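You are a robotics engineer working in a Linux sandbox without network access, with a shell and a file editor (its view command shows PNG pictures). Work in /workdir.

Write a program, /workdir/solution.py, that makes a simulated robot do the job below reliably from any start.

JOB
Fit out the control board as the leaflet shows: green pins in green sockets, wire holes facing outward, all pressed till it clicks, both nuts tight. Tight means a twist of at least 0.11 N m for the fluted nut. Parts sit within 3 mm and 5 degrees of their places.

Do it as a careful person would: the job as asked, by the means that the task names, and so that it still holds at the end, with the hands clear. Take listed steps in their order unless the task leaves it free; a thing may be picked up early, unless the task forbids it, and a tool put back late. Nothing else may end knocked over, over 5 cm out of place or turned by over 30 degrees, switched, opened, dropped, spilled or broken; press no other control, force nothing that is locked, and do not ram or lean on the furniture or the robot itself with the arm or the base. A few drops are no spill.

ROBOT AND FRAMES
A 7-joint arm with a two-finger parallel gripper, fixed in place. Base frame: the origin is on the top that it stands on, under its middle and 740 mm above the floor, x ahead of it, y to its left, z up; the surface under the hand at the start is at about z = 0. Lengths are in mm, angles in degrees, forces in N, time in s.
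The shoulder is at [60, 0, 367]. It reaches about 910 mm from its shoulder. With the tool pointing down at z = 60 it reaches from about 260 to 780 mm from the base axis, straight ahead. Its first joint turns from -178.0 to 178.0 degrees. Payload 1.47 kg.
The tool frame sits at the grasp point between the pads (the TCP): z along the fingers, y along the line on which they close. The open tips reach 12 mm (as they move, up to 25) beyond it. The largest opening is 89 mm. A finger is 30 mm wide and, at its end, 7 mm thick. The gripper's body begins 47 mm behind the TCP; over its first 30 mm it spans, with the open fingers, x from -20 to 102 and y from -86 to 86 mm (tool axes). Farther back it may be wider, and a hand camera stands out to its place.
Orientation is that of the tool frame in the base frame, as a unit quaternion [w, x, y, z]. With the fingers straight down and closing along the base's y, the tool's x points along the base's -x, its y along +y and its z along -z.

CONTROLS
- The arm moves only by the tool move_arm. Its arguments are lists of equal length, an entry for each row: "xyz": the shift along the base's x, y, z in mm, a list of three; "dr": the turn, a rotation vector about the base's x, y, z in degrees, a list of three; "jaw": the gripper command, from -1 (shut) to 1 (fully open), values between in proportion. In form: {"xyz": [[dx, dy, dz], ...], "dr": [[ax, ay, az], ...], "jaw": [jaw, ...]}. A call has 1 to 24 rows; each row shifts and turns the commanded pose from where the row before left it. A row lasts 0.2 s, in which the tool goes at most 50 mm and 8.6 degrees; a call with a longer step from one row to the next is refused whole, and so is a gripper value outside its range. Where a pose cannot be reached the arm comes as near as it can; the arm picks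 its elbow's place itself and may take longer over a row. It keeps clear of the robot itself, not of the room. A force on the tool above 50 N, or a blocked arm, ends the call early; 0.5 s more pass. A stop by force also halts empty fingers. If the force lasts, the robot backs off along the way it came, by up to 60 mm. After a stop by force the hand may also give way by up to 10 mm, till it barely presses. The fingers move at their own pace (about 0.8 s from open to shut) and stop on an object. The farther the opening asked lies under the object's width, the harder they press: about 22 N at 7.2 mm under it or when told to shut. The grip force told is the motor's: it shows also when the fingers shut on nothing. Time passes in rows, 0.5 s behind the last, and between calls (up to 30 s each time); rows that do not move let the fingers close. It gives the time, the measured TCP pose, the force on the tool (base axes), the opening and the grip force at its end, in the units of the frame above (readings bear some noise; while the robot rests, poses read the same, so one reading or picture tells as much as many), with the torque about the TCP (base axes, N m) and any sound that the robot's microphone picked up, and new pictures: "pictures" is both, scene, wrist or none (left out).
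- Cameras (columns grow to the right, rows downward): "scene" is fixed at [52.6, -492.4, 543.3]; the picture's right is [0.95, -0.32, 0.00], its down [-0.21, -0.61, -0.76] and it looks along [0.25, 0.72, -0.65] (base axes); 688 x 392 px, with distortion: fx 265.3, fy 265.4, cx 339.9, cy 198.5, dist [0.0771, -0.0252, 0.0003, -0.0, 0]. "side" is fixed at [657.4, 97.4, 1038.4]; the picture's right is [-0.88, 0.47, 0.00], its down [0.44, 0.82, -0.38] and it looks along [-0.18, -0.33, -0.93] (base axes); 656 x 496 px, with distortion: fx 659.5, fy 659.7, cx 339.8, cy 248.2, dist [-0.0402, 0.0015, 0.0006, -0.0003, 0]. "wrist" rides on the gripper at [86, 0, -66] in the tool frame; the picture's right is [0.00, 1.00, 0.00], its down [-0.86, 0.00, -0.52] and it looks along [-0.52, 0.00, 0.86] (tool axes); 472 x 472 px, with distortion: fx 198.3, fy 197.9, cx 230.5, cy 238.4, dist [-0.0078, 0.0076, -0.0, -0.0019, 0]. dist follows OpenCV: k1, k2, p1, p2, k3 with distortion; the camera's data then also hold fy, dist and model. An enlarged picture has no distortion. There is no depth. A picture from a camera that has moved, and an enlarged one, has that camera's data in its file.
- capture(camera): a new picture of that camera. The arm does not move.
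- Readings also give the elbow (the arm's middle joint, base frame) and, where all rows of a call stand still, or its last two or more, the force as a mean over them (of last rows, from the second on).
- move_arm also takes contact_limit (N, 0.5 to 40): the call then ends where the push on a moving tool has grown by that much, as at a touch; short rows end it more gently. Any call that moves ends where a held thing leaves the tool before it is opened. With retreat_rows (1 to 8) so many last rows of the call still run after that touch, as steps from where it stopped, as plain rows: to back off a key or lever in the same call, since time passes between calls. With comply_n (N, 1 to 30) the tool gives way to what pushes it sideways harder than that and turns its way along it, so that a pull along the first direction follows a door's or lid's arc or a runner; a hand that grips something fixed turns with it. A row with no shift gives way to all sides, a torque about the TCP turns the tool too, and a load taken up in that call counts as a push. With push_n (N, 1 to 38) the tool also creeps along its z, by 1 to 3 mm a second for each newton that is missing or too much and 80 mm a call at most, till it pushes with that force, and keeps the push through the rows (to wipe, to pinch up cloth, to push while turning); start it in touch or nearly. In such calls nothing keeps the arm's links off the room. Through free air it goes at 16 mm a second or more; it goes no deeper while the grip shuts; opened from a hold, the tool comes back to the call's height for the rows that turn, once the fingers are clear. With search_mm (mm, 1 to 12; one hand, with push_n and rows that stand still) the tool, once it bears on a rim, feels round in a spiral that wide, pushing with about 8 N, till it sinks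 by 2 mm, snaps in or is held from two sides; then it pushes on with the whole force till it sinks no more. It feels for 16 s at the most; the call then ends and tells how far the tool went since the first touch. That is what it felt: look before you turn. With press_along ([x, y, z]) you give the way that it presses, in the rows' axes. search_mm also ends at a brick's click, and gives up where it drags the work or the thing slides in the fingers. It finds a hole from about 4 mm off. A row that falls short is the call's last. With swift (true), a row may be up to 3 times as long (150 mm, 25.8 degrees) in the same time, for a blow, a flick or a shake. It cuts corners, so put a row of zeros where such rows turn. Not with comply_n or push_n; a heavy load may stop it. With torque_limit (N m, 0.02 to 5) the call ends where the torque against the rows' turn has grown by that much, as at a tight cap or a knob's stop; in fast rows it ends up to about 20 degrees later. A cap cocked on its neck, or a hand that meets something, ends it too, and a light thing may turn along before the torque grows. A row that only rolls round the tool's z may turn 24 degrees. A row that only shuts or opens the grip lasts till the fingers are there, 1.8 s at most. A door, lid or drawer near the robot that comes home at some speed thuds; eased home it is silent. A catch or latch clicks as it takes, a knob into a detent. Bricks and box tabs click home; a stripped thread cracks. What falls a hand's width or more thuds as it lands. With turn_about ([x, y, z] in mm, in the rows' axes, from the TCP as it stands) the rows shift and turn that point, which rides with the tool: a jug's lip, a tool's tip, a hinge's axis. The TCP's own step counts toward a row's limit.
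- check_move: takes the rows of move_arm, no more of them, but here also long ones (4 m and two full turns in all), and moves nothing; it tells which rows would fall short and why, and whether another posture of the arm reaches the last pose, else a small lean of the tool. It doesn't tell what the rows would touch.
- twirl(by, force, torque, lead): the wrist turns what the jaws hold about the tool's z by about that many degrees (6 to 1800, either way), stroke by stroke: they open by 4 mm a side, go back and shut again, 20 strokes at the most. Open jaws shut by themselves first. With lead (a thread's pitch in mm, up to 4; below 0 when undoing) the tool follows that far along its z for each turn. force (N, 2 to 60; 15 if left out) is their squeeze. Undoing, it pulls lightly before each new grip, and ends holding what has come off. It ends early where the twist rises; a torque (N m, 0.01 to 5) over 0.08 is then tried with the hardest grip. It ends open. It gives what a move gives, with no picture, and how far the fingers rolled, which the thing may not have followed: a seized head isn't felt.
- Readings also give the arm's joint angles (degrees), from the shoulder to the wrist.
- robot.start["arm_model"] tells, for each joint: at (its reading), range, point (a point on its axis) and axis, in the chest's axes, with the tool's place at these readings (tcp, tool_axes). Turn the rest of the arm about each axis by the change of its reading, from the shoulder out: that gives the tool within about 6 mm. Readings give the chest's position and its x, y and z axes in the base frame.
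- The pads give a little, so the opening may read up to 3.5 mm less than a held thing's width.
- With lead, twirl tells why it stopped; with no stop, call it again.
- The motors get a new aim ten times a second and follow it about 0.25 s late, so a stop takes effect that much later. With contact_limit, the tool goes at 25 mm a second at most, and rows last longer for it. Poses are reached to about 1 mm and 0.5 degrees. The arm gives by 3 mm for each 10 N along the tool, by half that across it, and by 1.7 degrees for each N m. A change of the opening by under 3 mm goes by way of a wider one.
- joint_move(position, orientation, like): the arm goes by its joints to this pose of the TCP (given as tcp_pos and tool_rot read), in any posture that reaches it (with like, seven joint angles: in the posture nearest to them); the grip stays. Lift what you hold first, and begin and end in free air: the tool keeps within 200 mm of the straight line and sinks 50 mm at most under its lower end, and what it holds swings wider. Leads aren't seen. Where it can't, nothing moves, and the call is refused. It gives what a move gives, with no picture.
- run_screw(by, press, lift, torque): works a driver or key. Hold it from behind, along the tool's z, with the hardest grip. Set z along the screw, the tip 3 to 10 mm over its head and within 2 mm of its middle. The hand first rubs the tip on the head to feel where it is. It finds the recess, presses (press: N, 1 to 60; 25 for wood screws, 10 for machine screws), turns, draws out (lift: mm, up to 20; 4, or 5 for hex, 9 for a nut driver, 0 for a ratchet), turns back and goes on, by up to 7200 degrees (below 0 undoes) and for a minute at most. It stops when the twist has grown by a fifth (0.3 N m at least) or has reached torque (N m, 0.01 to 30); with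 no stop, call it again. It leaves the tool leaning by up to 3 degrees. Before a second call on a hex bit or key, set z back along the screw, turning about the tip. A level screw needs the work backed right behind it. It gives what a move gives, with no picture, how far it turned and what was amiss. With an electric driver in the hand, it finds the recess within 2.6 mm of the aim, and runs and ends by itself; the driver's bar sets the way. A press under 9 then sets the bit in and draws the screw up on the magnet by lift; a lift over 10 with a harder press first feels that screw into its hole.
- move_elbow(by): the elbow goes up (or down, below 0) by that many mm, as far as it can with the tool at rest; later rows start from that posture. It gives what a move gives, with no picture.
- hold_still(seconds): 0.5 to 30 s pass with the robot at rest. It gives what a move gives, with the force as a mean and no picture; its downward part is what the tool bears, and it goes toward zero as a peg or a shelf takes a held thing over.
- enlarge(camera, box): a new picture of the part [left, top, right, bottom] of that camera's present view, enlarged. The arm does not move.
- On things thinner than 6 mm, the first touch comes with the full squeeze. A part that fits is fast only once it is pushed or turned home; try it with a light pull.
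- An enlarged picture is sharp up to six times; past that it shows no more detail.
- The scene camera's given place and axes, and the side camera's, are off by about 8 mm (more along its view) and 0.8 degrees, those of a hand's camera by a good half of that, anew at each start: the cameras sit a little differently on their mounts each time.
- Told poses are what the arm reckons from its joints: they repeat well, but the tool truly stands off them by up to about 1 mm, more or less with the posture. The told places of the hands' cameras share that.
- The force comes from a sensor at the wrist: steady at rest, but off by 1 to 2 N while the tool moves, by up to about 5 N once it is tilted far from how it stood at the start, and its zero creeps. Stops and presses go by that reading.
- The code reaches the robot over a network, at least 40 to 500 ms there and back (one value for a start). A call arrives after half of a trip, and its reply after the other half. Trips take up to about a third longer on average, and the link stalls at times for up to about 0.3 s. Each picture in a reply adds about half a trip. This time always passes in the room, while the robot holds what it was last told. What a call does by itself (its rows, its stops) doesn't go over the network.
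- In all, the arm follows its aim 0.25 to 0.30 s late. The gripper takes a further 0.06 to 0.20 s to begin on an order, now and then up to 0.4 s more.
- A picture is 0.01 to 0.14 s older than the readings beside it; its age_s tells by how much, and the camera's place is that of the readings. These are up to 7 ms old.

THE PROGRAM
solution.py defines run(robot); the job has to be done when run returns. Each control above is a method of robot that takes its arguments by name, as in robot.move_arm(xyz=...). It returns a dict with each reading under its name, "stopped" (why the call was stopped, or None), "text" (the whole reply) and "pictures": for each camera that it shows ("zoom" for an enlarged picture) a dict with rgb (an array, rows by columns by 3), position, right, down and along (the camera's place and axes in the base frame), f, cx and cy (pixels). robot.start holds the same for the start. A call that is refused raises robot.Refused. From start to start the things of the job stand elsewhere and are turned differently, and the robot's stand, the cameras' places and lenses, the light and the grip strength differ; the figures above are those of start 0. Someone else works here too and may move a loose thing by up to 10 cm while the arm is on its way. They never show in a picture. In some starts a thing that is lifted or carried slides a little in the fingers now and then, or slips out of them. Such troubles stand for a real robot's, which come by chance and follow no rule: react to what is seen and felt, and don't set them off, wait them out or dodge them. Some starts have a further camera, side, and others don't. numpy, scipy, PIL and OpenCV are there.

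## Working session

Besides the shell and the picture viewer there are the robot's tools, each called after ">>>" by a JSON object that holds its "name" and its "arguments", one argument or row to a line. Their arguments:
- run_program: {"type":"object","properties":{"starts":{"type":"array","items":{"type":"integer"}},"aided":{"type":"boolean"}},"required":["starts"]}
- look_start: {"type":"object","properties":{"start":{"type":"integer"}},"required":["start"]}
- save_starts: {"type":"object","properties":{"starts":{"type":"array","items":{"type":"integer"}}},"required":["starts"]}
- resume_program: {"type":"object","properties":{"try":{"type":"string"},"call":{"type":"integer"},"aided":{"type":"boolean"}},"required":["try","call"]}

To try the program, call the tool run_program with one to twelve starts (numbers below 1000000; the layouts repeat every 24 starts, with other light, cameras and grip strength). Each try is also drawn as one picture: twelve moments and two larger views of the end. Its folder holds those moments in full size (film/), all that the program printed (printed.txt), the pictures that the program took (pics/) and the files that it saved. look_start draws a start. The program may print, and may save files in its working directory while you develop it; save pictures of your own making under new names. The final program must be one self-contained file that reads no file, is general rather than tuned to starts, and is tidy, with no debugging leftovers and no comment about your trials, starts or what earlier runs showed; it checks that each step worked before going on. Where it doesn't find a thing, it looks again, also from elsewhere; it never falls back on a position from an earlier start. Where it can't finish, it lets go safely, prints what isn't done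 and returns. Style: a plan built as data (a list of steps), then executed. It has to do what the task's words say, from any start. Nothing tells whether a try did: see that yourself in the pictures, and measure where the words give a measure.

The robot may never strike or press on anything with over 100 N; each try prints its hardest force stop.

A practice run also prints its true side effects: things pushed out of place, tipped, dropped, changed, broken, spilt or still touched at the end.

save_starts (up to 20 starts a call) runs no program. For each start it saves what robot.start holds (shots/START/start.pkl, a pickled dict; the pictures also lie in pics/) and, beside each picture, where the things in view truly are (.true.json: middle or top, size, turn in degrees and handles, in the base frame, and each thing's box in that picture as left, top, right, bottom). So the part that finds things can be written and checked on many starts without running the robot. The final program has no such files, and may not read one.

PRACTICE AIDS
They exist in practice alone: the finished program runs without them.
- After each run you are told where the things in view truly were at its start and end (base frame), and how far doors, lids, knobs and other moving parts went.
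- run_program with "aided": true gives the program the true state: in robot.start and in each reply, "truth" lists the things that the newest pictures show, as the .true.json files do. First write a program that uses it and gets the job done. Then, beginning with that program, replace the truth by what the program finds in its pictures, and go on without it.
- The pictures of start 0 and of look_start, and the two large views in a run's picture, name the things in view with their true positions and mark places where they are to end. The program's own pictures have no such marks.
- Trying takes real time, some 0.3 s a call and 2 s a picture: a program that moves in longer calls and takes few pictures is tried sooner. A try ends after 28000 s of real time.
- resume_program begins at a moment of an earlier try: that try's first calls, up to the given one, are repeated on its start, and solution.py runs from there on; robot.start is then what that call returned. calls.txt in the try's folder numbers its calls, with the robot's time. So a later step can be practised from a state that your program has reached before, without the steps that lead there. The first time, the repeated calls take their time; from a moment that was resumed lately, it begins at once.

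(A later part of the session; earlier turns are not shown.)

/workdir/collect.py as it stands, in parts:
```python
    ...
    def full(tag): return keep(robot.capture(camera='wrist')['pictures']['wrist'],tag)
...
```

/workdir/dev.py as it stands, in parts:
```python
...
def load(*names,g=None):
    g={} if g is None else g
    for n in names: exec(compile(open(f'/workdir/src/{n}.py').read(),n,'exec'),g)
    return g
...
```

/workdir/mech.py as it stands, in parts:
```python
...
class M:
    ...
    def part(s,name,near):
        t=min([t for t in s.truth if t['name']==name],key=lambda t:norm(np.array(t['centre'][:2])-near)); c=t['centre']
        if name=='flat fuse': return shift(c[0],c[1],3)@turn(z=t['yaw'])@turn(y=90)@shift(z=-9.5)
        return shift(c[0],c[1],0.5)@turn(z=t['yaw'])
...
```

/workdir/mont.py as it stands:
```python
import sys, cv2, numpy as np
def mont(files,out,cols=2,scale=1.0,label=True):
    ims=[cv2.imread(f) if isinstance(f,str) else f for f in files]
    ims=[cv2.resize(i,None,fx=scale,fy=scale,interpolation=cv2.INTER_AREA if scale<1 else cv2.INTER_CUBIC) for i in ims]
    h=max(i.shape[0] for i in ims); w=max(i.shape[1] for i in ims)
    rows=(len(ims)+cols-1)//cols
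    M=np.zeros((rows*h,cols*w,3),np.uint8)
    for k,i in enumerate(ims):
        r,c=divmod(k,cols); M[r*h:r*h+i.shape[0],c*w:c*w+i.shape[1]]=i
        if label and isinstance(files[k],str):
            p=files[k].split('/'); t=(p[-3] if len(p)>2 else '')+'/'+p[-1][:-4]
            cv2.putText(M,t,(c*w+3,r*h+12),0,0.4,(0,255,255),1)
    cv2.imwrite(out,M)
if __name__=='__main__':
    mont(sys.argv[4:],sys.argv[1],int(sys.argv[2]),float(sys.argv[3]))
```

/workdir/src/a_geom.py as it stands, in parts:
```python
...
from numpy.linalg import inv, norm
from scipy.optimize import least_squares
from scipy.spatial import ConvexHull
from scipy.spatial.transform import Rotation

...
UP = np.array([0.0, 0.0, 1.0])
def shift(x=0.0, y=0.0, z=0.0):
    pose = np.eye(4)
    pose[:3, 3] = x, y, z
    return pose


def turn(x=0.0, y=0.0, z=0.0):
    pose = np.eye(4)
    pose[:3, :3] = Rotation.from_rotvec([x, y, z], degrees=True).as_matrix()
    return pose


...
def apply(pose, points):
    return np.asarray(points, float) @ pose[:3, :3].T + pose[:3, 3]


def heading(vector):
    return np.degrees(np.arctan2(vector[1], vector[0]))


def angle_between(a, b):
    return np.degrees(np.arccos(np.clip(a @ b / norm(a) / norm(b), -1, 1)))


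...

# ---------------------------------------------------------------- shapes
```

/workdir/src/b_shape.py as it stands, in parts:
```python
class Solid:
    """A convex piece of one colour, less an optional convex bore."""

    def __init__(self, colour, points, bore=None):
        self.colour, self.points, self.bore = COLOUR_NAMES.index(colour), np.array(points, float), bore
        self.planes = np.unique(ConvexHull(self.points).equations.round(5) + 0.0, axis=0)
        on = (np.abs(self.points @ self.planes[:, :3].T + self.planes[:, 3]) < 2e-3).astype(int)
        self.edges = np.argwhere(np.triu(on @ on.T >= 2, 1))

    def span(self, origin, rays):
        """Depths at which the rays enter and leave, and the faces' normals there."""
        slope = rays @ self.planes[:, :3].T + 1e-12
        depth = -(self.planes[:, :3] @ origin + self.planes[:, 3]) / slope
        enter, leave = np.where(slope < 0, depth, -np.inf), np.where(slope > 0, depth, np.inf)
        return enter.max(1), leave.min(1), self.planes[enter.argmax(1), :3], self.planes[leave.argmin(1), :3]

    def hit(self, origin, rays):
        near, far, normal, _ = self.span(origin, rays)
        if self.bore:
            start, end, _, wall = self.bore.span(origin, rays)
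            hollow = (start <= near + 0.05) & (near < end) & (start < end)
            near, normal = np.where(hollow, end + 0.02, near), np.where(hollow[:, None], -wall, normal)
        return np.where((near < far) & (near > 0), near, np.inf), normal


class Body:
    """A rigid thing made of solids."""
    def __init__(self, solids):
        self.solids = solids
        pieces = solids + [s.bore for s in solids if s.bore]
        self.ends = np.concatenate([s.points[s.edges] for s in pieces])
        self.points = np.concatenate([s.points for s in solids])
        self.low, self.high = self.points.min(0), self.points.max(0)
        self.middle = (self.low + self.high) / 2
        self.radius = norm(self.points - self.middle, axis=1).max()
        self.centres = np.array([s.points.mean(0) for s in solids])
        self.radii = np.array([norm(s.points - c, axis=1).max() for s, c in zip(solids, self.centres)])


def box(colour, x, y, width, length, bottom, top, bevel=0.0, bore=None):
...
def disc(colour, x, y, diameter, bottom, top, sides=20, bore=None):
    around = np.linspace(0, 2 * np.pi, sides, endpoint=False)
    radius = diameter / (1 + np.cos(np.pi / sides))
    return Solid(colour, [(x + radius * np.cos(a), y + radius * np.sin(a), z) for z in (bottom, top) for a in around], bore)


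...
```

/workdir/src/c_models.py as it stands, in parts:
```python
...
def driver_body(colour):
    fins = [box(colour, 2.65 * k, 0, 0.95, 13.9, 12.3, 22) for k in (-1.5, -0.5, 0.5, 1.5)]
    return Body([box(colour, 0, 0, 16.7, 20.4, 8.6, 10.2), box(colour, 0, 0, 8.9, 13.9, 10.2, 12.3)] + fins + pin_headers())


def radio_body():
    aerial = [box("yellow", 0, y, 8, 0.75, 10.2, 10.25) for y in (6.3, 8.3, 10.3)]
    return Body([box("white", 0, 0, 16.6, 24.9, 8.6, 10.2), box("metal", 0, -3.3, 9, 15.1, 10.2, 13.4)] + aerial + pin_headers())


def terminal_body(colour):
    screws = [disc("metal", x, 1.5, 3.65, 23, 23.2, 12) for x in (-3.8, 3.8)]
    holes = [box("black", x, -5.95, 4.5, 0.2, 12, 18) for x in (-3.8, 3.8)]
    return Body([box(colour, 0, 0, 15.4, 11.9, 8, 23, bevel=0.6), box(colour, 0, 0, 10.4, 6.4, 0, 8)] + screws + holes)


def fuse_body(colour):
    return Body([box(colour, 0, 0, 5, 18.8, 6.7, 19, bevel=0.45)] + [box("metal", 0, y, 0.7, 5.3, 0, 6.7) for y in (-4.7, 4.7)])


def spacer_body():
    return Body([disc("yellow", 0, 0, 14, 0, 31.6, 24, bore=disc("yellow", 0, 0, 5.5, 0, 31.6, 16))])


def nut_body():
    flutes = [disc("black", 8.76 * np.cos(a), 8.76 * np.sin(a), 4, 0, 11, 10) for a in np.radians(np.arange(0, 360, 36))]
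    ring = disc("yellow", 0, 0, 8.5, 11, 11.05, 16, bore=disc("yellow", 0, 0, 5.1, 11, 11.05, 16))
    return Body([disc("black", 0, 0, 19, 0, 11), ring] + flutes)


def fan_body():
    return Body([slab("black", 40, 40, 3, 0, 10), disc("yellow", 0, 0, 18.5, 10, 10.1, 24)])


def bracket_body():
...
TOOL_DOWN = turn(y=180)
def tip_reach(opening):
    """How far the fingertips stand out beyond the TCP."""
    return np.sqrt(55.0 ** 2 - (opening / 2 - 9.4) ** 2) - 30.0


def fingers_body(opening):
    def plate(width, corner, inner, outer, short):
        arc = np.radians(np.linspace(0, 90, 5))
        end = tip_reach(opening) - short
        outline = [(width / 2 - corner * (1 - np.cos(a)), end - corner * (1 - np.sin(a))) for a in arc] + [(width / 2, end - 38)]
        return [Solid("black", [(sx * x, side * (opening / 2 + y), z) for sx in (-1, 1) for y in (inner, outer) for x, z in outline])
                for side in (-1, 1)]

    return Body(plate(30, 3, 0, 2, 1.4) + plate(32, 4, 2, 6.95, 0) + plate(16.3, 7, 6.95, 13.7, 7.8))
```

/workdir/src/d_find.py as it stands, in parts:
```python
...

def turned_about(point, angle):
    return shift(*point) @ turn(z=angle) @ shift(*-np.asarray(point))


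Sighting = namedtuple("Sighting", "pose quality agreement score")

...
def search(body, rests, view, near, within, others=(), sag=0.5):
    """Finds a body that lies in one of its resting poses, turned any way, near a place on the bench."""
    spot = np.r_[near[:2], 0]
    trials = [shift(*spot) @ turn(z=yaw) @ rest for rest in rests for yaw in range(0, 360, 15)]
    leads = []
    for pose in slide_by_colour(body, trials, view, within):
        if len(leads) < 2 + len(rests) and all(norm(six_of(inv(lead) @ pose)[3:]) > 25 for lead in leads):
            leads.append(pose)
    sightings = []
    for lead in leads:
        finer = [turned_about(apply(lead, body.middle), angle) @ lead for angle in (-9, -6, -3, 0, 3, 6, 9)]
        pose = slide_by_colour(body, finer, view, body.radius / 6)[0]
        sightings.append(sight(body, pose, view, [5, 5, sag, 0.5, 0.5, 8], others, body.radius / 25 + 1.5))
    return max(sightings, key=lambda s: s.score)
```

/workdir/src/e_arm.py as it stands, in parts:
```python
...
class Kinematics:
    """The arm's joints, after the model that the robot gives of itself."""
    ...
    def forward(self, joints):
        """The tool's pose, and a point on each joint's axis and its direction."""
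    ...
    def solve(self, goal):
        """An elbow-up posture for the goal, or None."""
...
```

View /workdir/tmp/a.png

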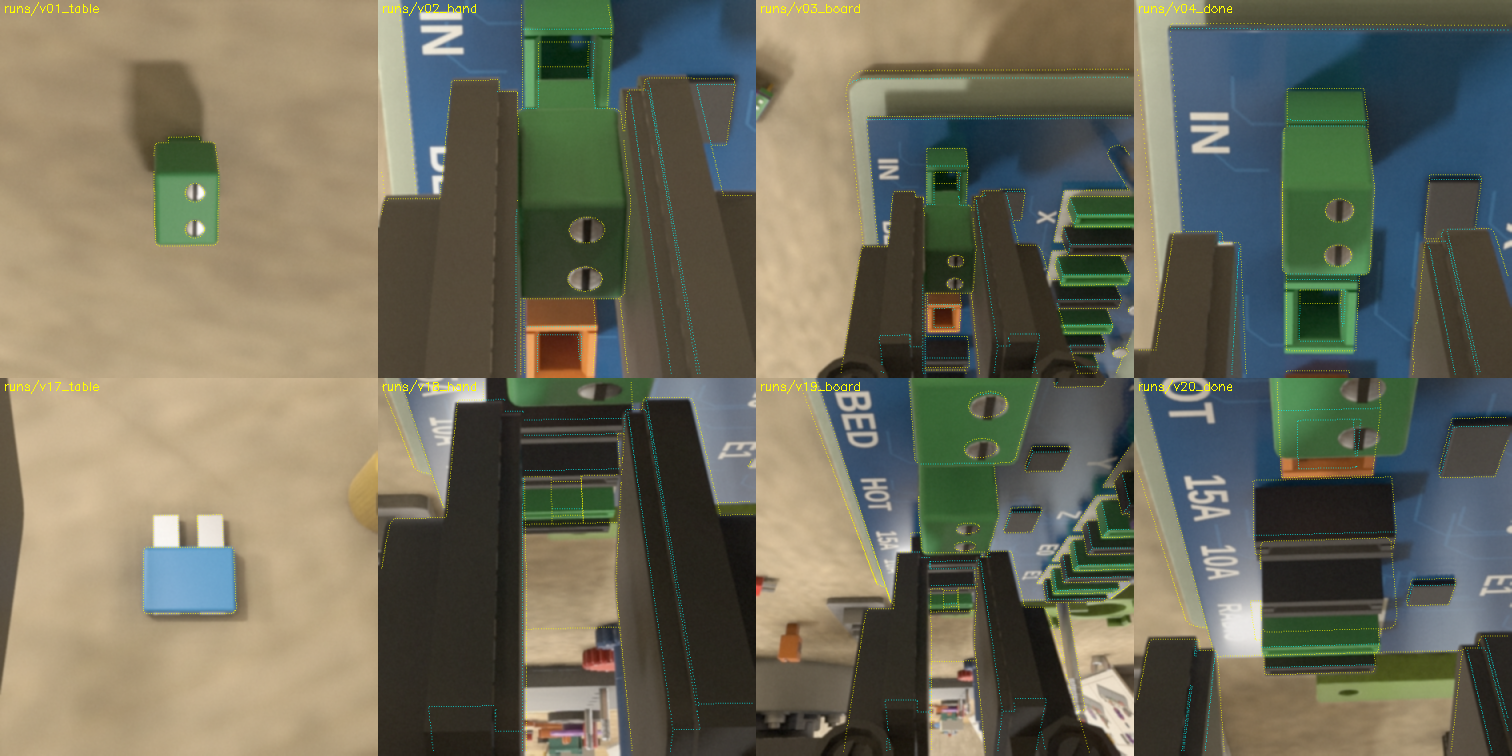

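```bash
cd /workdir
python3 - <<'E'
s=open('/workdir/src/b_shape.py').read()
s=s.replace('''        self.planes = np.unique(ConvexHull(self.points).equations.round(5) + 0.0, axis=0)
''','''        hull = ConvexHull(self.points)
        self.planes, self.volume = np.unique(hull.equations.round(5) + 0.0, axis=0), hull.volume
''')
s=s.replace('''for s, c in zip(solids, self.centres)])
''','''for s, c in zip(solids, self.centres)])
        self.outline = thinned(np.concatenate([np.linspace(a, b, int(norm(b - a) / 2) + 2) for a, b in self.ends]), 1.5)
''')
s=s.replace('''class Solid:''','''# ---------------------------------------------------------------- shapes

def thinned(points, spacing):
    return points[np.unique(np.rint(points / spacing), axis=0, return_index=True)[1]]


class Solid:''')
s=s.replace("around = np.linspace(0, 2 * np.pi, sides, endpoint=False)","around = (np.arange(sides) + 0.5) * 2 * np.pi / sides")
open('/workdir/src/b_shape.py','w').write(s)
s=open('/workdir/src/a_geom.py').read()
s=s.replace('''# ---------------------------------------------------------------- shapes

''','')
s=s.replace("from scipy.optimize import least_squares\nfrom scipy.spatial import ConvexHull\n","from scipy import ndimage\nfrom scipy.optimize import least_squares\nfrom scipy.spatial import ConvexHull, KDTree\n")
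s=s.replace('''def heading(vector):''','''def turned_about(point, x=0.0, y=0.0, z=0.0):
    return shift(*point) @ turn(x, y, z) @ shift(*-np.asarray(point))


def heading(vector):''')
open('/workdir/src/a_geom.py','w').write(s)
s=open('/workdir/src/d_find.py').read()
s=s.replace('''def turned_about(point, angle):
    return shift(*point) @ turn(z=angle) @ shift(*-np.asarray(point))


''','').replace("turned_about(apply(lead, body.middle), angle)","turned_about(apply(lead, body.middle), z=angle)")
open('/workdir/src/d_find.py','w').write(s)
s=open('/workdir/src/c_models.py').read()
s=s.replace('''    return Body(plate(30, 3, 0, 2, 1.4) + plate(32, 4, 2, 6.95, 0) + plate(16.3, 7, 6.95, 13.7, 7.8))
''','''    return Body(plate(30, 3, 0, 2, 1.4) + plate(32, 4, 2, 6.95, 0) + plate(16.3, 7, 6.95, 13.7, 7.8))


def hand_boxes(width, opening):
    """Boxes (low and high corner, tool frame) round the hand while its fingers go from an opening to a width."""
    tip, inner, outer = tip_reach(width), width / 2 + 1.2, opening / 2
    halves = [(13.2, inner, outer + 7, -14, tip), (14.8, inner, outer + 7, -14, tip - 1.2), (16, inner, outer + 7, -26, tip - 2.8),
              (8.2, inner, outer + 13.7, -26, tip - 7.8), (12, inner, outer + 20, -45, -10), (12, 0, outer + 36, -50, -24)]
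    boxes = [[(-x, min(side * a, side * b), back), (x, max(side * a, side * b), front)]
             for x, a, b, back, front in halves for side in (-1, 1)]
    knuckle = 62 + 0.3 * opening
    boxes += [[(-12, -knuckle, -82), (12, knuckle, -38)], [(-29, -55, -85), (29, 55, -44)], [(-41, -56, -250), (41, 56, -80)],
              [(72, -17, -104), (113, 17, -60)], [(30, -13, -132), (100, 13, -82)], [(-60, -28, -126), (-30, 28, -79)]]
    return np.array(boxes, float)
''')
open('/workdir/src/c_models.py','w').write(s)
E
cat > src/g_kinds.py <<'E'
# ---------------------------------------------------------------- kinds of part, and how they can be held

BENCH_TOP = 0.5
FINGER_PLAY = 7.0
SIDE_STEPS = np.arange(-20.0, 21.0)

# Two opposite faces: the turn of their normal from the part's y, their distance, and their extent.
Pinch = namedtuple("Pinch", "angle width breadth bottom top")
# The deepest useful pose of the tool in the part's frame, the face's square millimetres in the tool's
# x and z, and the room that the part itself leaves the hand.
Grip = namedtuple("Grip", "tool width boxes face room")


def room_ahead(tool, boxes, points, floor, steps=SIDE_STEPS, behind=0.0):
    """How far the hand may go along its z (below 0: must draw back), for each step along its x.

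    points: x, y, z and the margin to keep from each. behind: so much of the way there must be free too.
    """
    up = tool[2, :3]
    height = (np.where(up > 0, boxes[:, 0], boxes[:, 1]) @ up).min() + tool[2, 3] - floor
    room = (height + steps * up[0]) / max(-up[2], 0.05)
    local = np.c_[apply(inv(tool), points[:, :3]), points[:, 3]]
    x, y, z, margin = local[(np.abs(local[:, :3] - [25, 0, -160]) < [130, 115, 205]).all(1)].T
    for low, high in boxes:
        near = (y + margin > low[1]) & (y - margin < high[1]) & (z + margin > low[2] - behind) & (z - margin < high[2])
        if near.any():
            inside = np.abs(x[near, None] - steps - (low[0] + high[0]) / 2) < (high[0] - low[0]) / 2 + margin[near, None]
            room = np.minimum(room, np.where(inside, (z - margin - high[2])[near, None], np.inf).min(0))
    return room


def with_margin(points, margin):
    return np.c_[points, np.full(len(points), margin)]


def grips_at(body, pinch):
    across, along = np.arange(0.5 - pinch.breadth / 2, pinch.breadth / 2), np.arange(pinch.top - 0.5, pinch.bottom, -1)
    face = apply(turn(z=pinch.angle), [(x, 0, z) for x in across for z in along])
    boxes, grips = hand_boxes(pinch.width, pinch.width + FINGER_PLAY), []
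    for pitch in range(-180, 180, 15):
        tool = shift(*face.mean(0)) @ turn(z=pinch.angle) @ turn(y=pitch) @ TOOL_DOWN
        depths = apply(inv(tool), face)[:, 2]
        tool = tool @ shift(z=min(depths.max() + 4, depths.min() + 18) - tip_reach(pinch.width))
        room = room_ahead(tool, boxes, with_margin(body.outline, 0.7), -1e6)
        grips.append(Grip(tool, pinch.width, boxes, apply(inv(tool), face)[:, ::2], np.minimum(room, 0)))
    return grips


def resting_poses(body, symmetries):
    """The different ways in which a body can lie on the bench, the most upright first."""
    weight = np.average(body.centres, axis=0, weights=[solid.volume for solid in body.solids])
    planes = np.unique(ConvexHull(body.points).equations.round(4) + 0.0, axis=0)
    feet = weight - planes[:, :3] * (planes[:, :3] @ weight + planes[:, 3])[:, None]
    downs = []
    for down in sorted(planes[(feet @ planes[:, :3].T + planes[:, 3]).max(1) < 0.01, :3], key=lambda n: (n[2], -abs(n[0]))):
        if all(angle_between(down, alike[:3, :3] @ other) > 17 for other in downs for alike in symmetries):
            downs.append(down)
    poses = []
    for down in downs:
        pose = turn(y=180 - angle_between(down, UP)) @ turn(z=-heading(down))
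        middle, lowest = apply(pose, body.middle), apply(pose, body.points)[:, 2].min()
        poses.append(shift(-middle[0], -middle[1], BENCH_TOP - lowest) @ pose)
    return poses


class Kind:
    """A kind of part. folds: how often a turn repeats it. lean: how far the hand may lean when fitting it."""

    def __init__(self, name, body, colours, pinches, folds=1, lean=30, two_ended=False):
        self.name, self.body, self.colours, self.lean = name, body, [COLOUR_NAMES.index(c) for c in colours], lean
        self.symmetries = [turn(z=360 * k / folds) for k in range(folds)]
        angles = sorted({(360 * k // folds + half) % 360 for k in range(folds) for half in (0, 180)})
        self.grips = [g for pinch in pinches for a in angles for g in grips_at(body, pinch._replace(angle=pinch.angle + a))]
        if two_ended:
            self.symmetries += [alike @ turned_about(body.middle, y=180) for alike in self.symmetries]
        self.rests = resting_poses(body, self.symmetries)


DRIVER_PINCHES = [Pinch(0, 13.9, 9, 10.2, 22), Pinch(90, 8.9, 14, 10.2, 22), Pinch(0, 20.4, 16, 8.2, 10.2), Pinch(90, 16.7, 20, 8.2, 10.2)]
TERMINAL_PINCHES = [Pinch(0, 11.9, 14, 8.5, 22.5), Pinch(90, 15.4, 11, 8.5, 22.5)]
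AXIS_DRIVER = Kind("axis driver", driver_body("purple"), ["purple"], DRIVER_PINCHES)
EXTRUDER_DRIVER = Kind("extruder driver", driver_body("red"), ["red"], DRIVER_PINCHES)
GREEN_TERMINAL = Kind("green terminal block", terminal_body("green"), ["green"], TERMINAL_PINCHES)
ORANGE_TERMINAL = Kind("orange terminal block", terminal_body("orange"), ["orange"], TERMINAL_PINCHES)
BLUE_FUSE = Kind("blue fuse", fuse_body("blue"), ["blue"], [Pinch(0, 18.8, 5, 7, 19)], folds=2)
RED_FUSE = Kind("red fuse", fuse_body("red"), ["red"], [Pinch(0, 18.8, 5, 7, 19)], folds=2)
RADIO = Kind("radio module", radio_body(), ["white", "metal"], [Pinch(0, 24.9, 16, 8.2, 10.2), Pinch(90, 16.6, 20, 7.2, 10.2)])
SPACER = Kind("spacer", spacer_body(), ["yellow"], [Pinch(0, 14, 5, 0, 31.6)], folds=12, two_ended=True)
BRACKET = Kind("fan bracket", bracket_body(), ["lime"], [Pinch(0, 45.8, 20, 0, 8)], folds=2, lean=15)
NUT = Kind("fluted nut", nut_body(), ["black"], [Pinch(0, 20.7, 6, 0, 11)], folds=10, lean=0)
FAN = Kind("fan", fan_body(), ["black", "yellow"], [Pinch(0, 40, 20, 0, 10)], folds=4, lean=15)


E
cat > t_k.py <<'E'
from dev import *
import time
t=time.time()
globals().update(load('a_geom','b_colour','b_shape','c_models','d_vision','d_find','e_arm','f_eye','g_kinds'))
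print(time.time()-t,len(BOARD.outline))
for k in (AXIS_DRIVER,GREEN_TERMINAL,BLUE_FUSE,RADIO,SPACER,BRACKET,NUT,FAN):
    print(k.name,len(k.grips),len(k.body.outline),[tuple(np.round(-r[2,:3],2).tolist()) for r in k.rests])
t=time.time(); fingers_body(20); print(time.time()-t)
E
python3 t_k.py
```

```text
0.909984827041626 4965
axis driver 192 460 [(-0.0, -0.0, -1.0), (0.0, -0.96, 0.27), (0.0, 0.96, 0.27), (-0.95, 0.0, 0.31), (0.95, -0.0, 0.31), (0.0, -0.0, 1.0)]
green terminal block 96 204 [(-0.0, -0.0, -1.0), (-1.0, 0.0, -0.0), (1.0, -0.0, -0.0), (0.0, -1.0, -0.0), (0.0, 1.0, -0.0), (0.0, -0.04, 1.0)]
blue fuse 48 164 [(-0.0, -0.0, -1.0), (-1.0, 0.0, -0.0), (0.0, -1.0, -0.0), (0.0, -0.0, 1.0)]
radio module 96 388 [(-0.0, -0.0, -1.0), (0.0, -0.94, -0.34), (0.0, 0.94, -0.34), (-1.0, 0.0, -0.0), (1.0, -0.0, -0.0), (0.0, -1.0, -0.0), (0.0, 1.0, -0.0), (0.0, -0.0, 1.0)]
spacer 288 612 [(-0.0, -0.0, -1.0), (-1.0, 0.0, -0.0)]
fan bracket 48 1132 [(-0.0, -0.0, -1.0), (-1.0, 0.0, -0.0), (0.0, -1.0, -0.0), (0.0, -0.0, 1.0)]
fluted nut 240 688 [(-0.0, -0.0, -1.0), (-1.0, 0.0, -0.0), (-0.95, -0.31, -0.0), (0.0, -0.0, 1.0)]
fan 96 288 [(-0.0, -0.0, -1.0), (-1.0, 0.0, -0.0), (-0.71, -0.71, -0.0), (0.0, -0.0, 1.0)]
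0.00510859489440918
```

```bash
cd /workdir && python3 - <<'E'
s=open('/workdir/src/g_kinds.py').read()
old=s[s.index('    feet = weight - planes'):s.index('        if all(angle_between(down')]
new='''    normals, heights = planes[:, :3], -(planes[:, :3] @ weight + planes[:, 3])
    nudged = [normals @ turn(*nudge)[:3, :3] for nudge in np.r_[6 * np.eye(3), -6 * np.eye(3)]]
    steady = np.all([(tilted @ normals.T / heights).argmax(1) == np.arange(len(planes)) for tilted in nudged], axis=0)
    downs = []
    for down in sorted(normals[steady], key=lambda n: (n[2], -abs(n[0]))):
'''
s=s.replace(old,new)
open('/workdir/src/g_kinds.py','w').write(s)
E
python3 t_k.py; python3 - <<'E'
import sys; sys.path.insert(0,'/workdir')
from mech import *
st=pickle.load(open('shots/4/start.pkl','rb')); k=Kinematics(st)
T=shift(560,0,50)@turn(z=180)@TOOL_DOWN; j=k.solve(T); print(j,k.forward(j)[1],k.range)
print([ (k,type(v).__name__) for k,v in st.items()])
E
```

```text
0.8030142784118652 4965
axis driver 192 460 [(-0.0, -0.0, -1.0), (0.0, -0.96, 0.27), (0.0, 0.96, 0.27), (-0.95, 0.0, 0.31), (0.95, -0.0, 0.31), (0.0, -0.0, 1.0)]
green terminal block 96 204 [(-0.0, -0.0, -1.0), (-1.0, 0.0, -0.0), (1.0, -0.0, -0.0), (0.0, -1.0, -0.0), (0.0, 1.0, -0.0)]
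blue fuse 48 164 [(-1.0, 0.0, -0.0), (0.0, -1.0, -0.0), (0.0, -0.0, 1.0)]
radio module 96 388 [(-0.0, -0.0, -1.0), (0.0, -0.94, -0.34), (0.0, 0.94, -0.34), (-1.0, 0.0, -0.0), (1.0, -0.0, -0.0), (0.0, -0.0, 1.0)]
spacer 288 612 [(-0.0, -0.0, -1.0), (-1.0, 0.0, -0.0)]
fan bracket 48 1132 [(-0.0, -0.0, -1.0), (0.0, -1.0, -0.0), (0.0, -0.0, 1.0)]
fluted nut 240 688 [(-0.0, -0.0, -1.0), (-0.95, -0.31, -0.0), (0.0, -0.0, 1.0)]
fan 96 288 [(-0.0, -0.0, -1.0), (-1.0, 0.0, -0.0), (0.0, -0.0, 1.0)]
0.004889011383056641
[  0.03  35.15  -0.   120.43  -0.    24.43   0.04] [[ 60.1   -0.1  367.1 ]
 [ 60.1   -0.1  367.1 ]
 [228.76   0.02 606.69]
 [271.68   0.02 576.49]
 [483.9    0.08 296.75]
 [483.9    0.08 296.75]
 [559.93   0.09 199.74]] [[-175.  175.]
 [-116.  118.]
 [-175.  175.]
 [  -3.  181.]
 [-175.  175.]
 [ -95.  178.]
 [-175.  175.]]
[('stopped', 'NoneType'), ('text', 'str'), ('time', 'float'), ('tcp_pos', 'list'), ('tool_rot', 'list'), ('contact_force', 'list'), ('moment', 'list'), ('gripper_width', 'float'), ('gripper_force', 'float'), ('joint angles', 'list'), ('elbow', 'list'), ('chest position', 'list'), ('chest axes', 'list'), ('pictures', 'dict'), ('arm_model', 'dict')]
```

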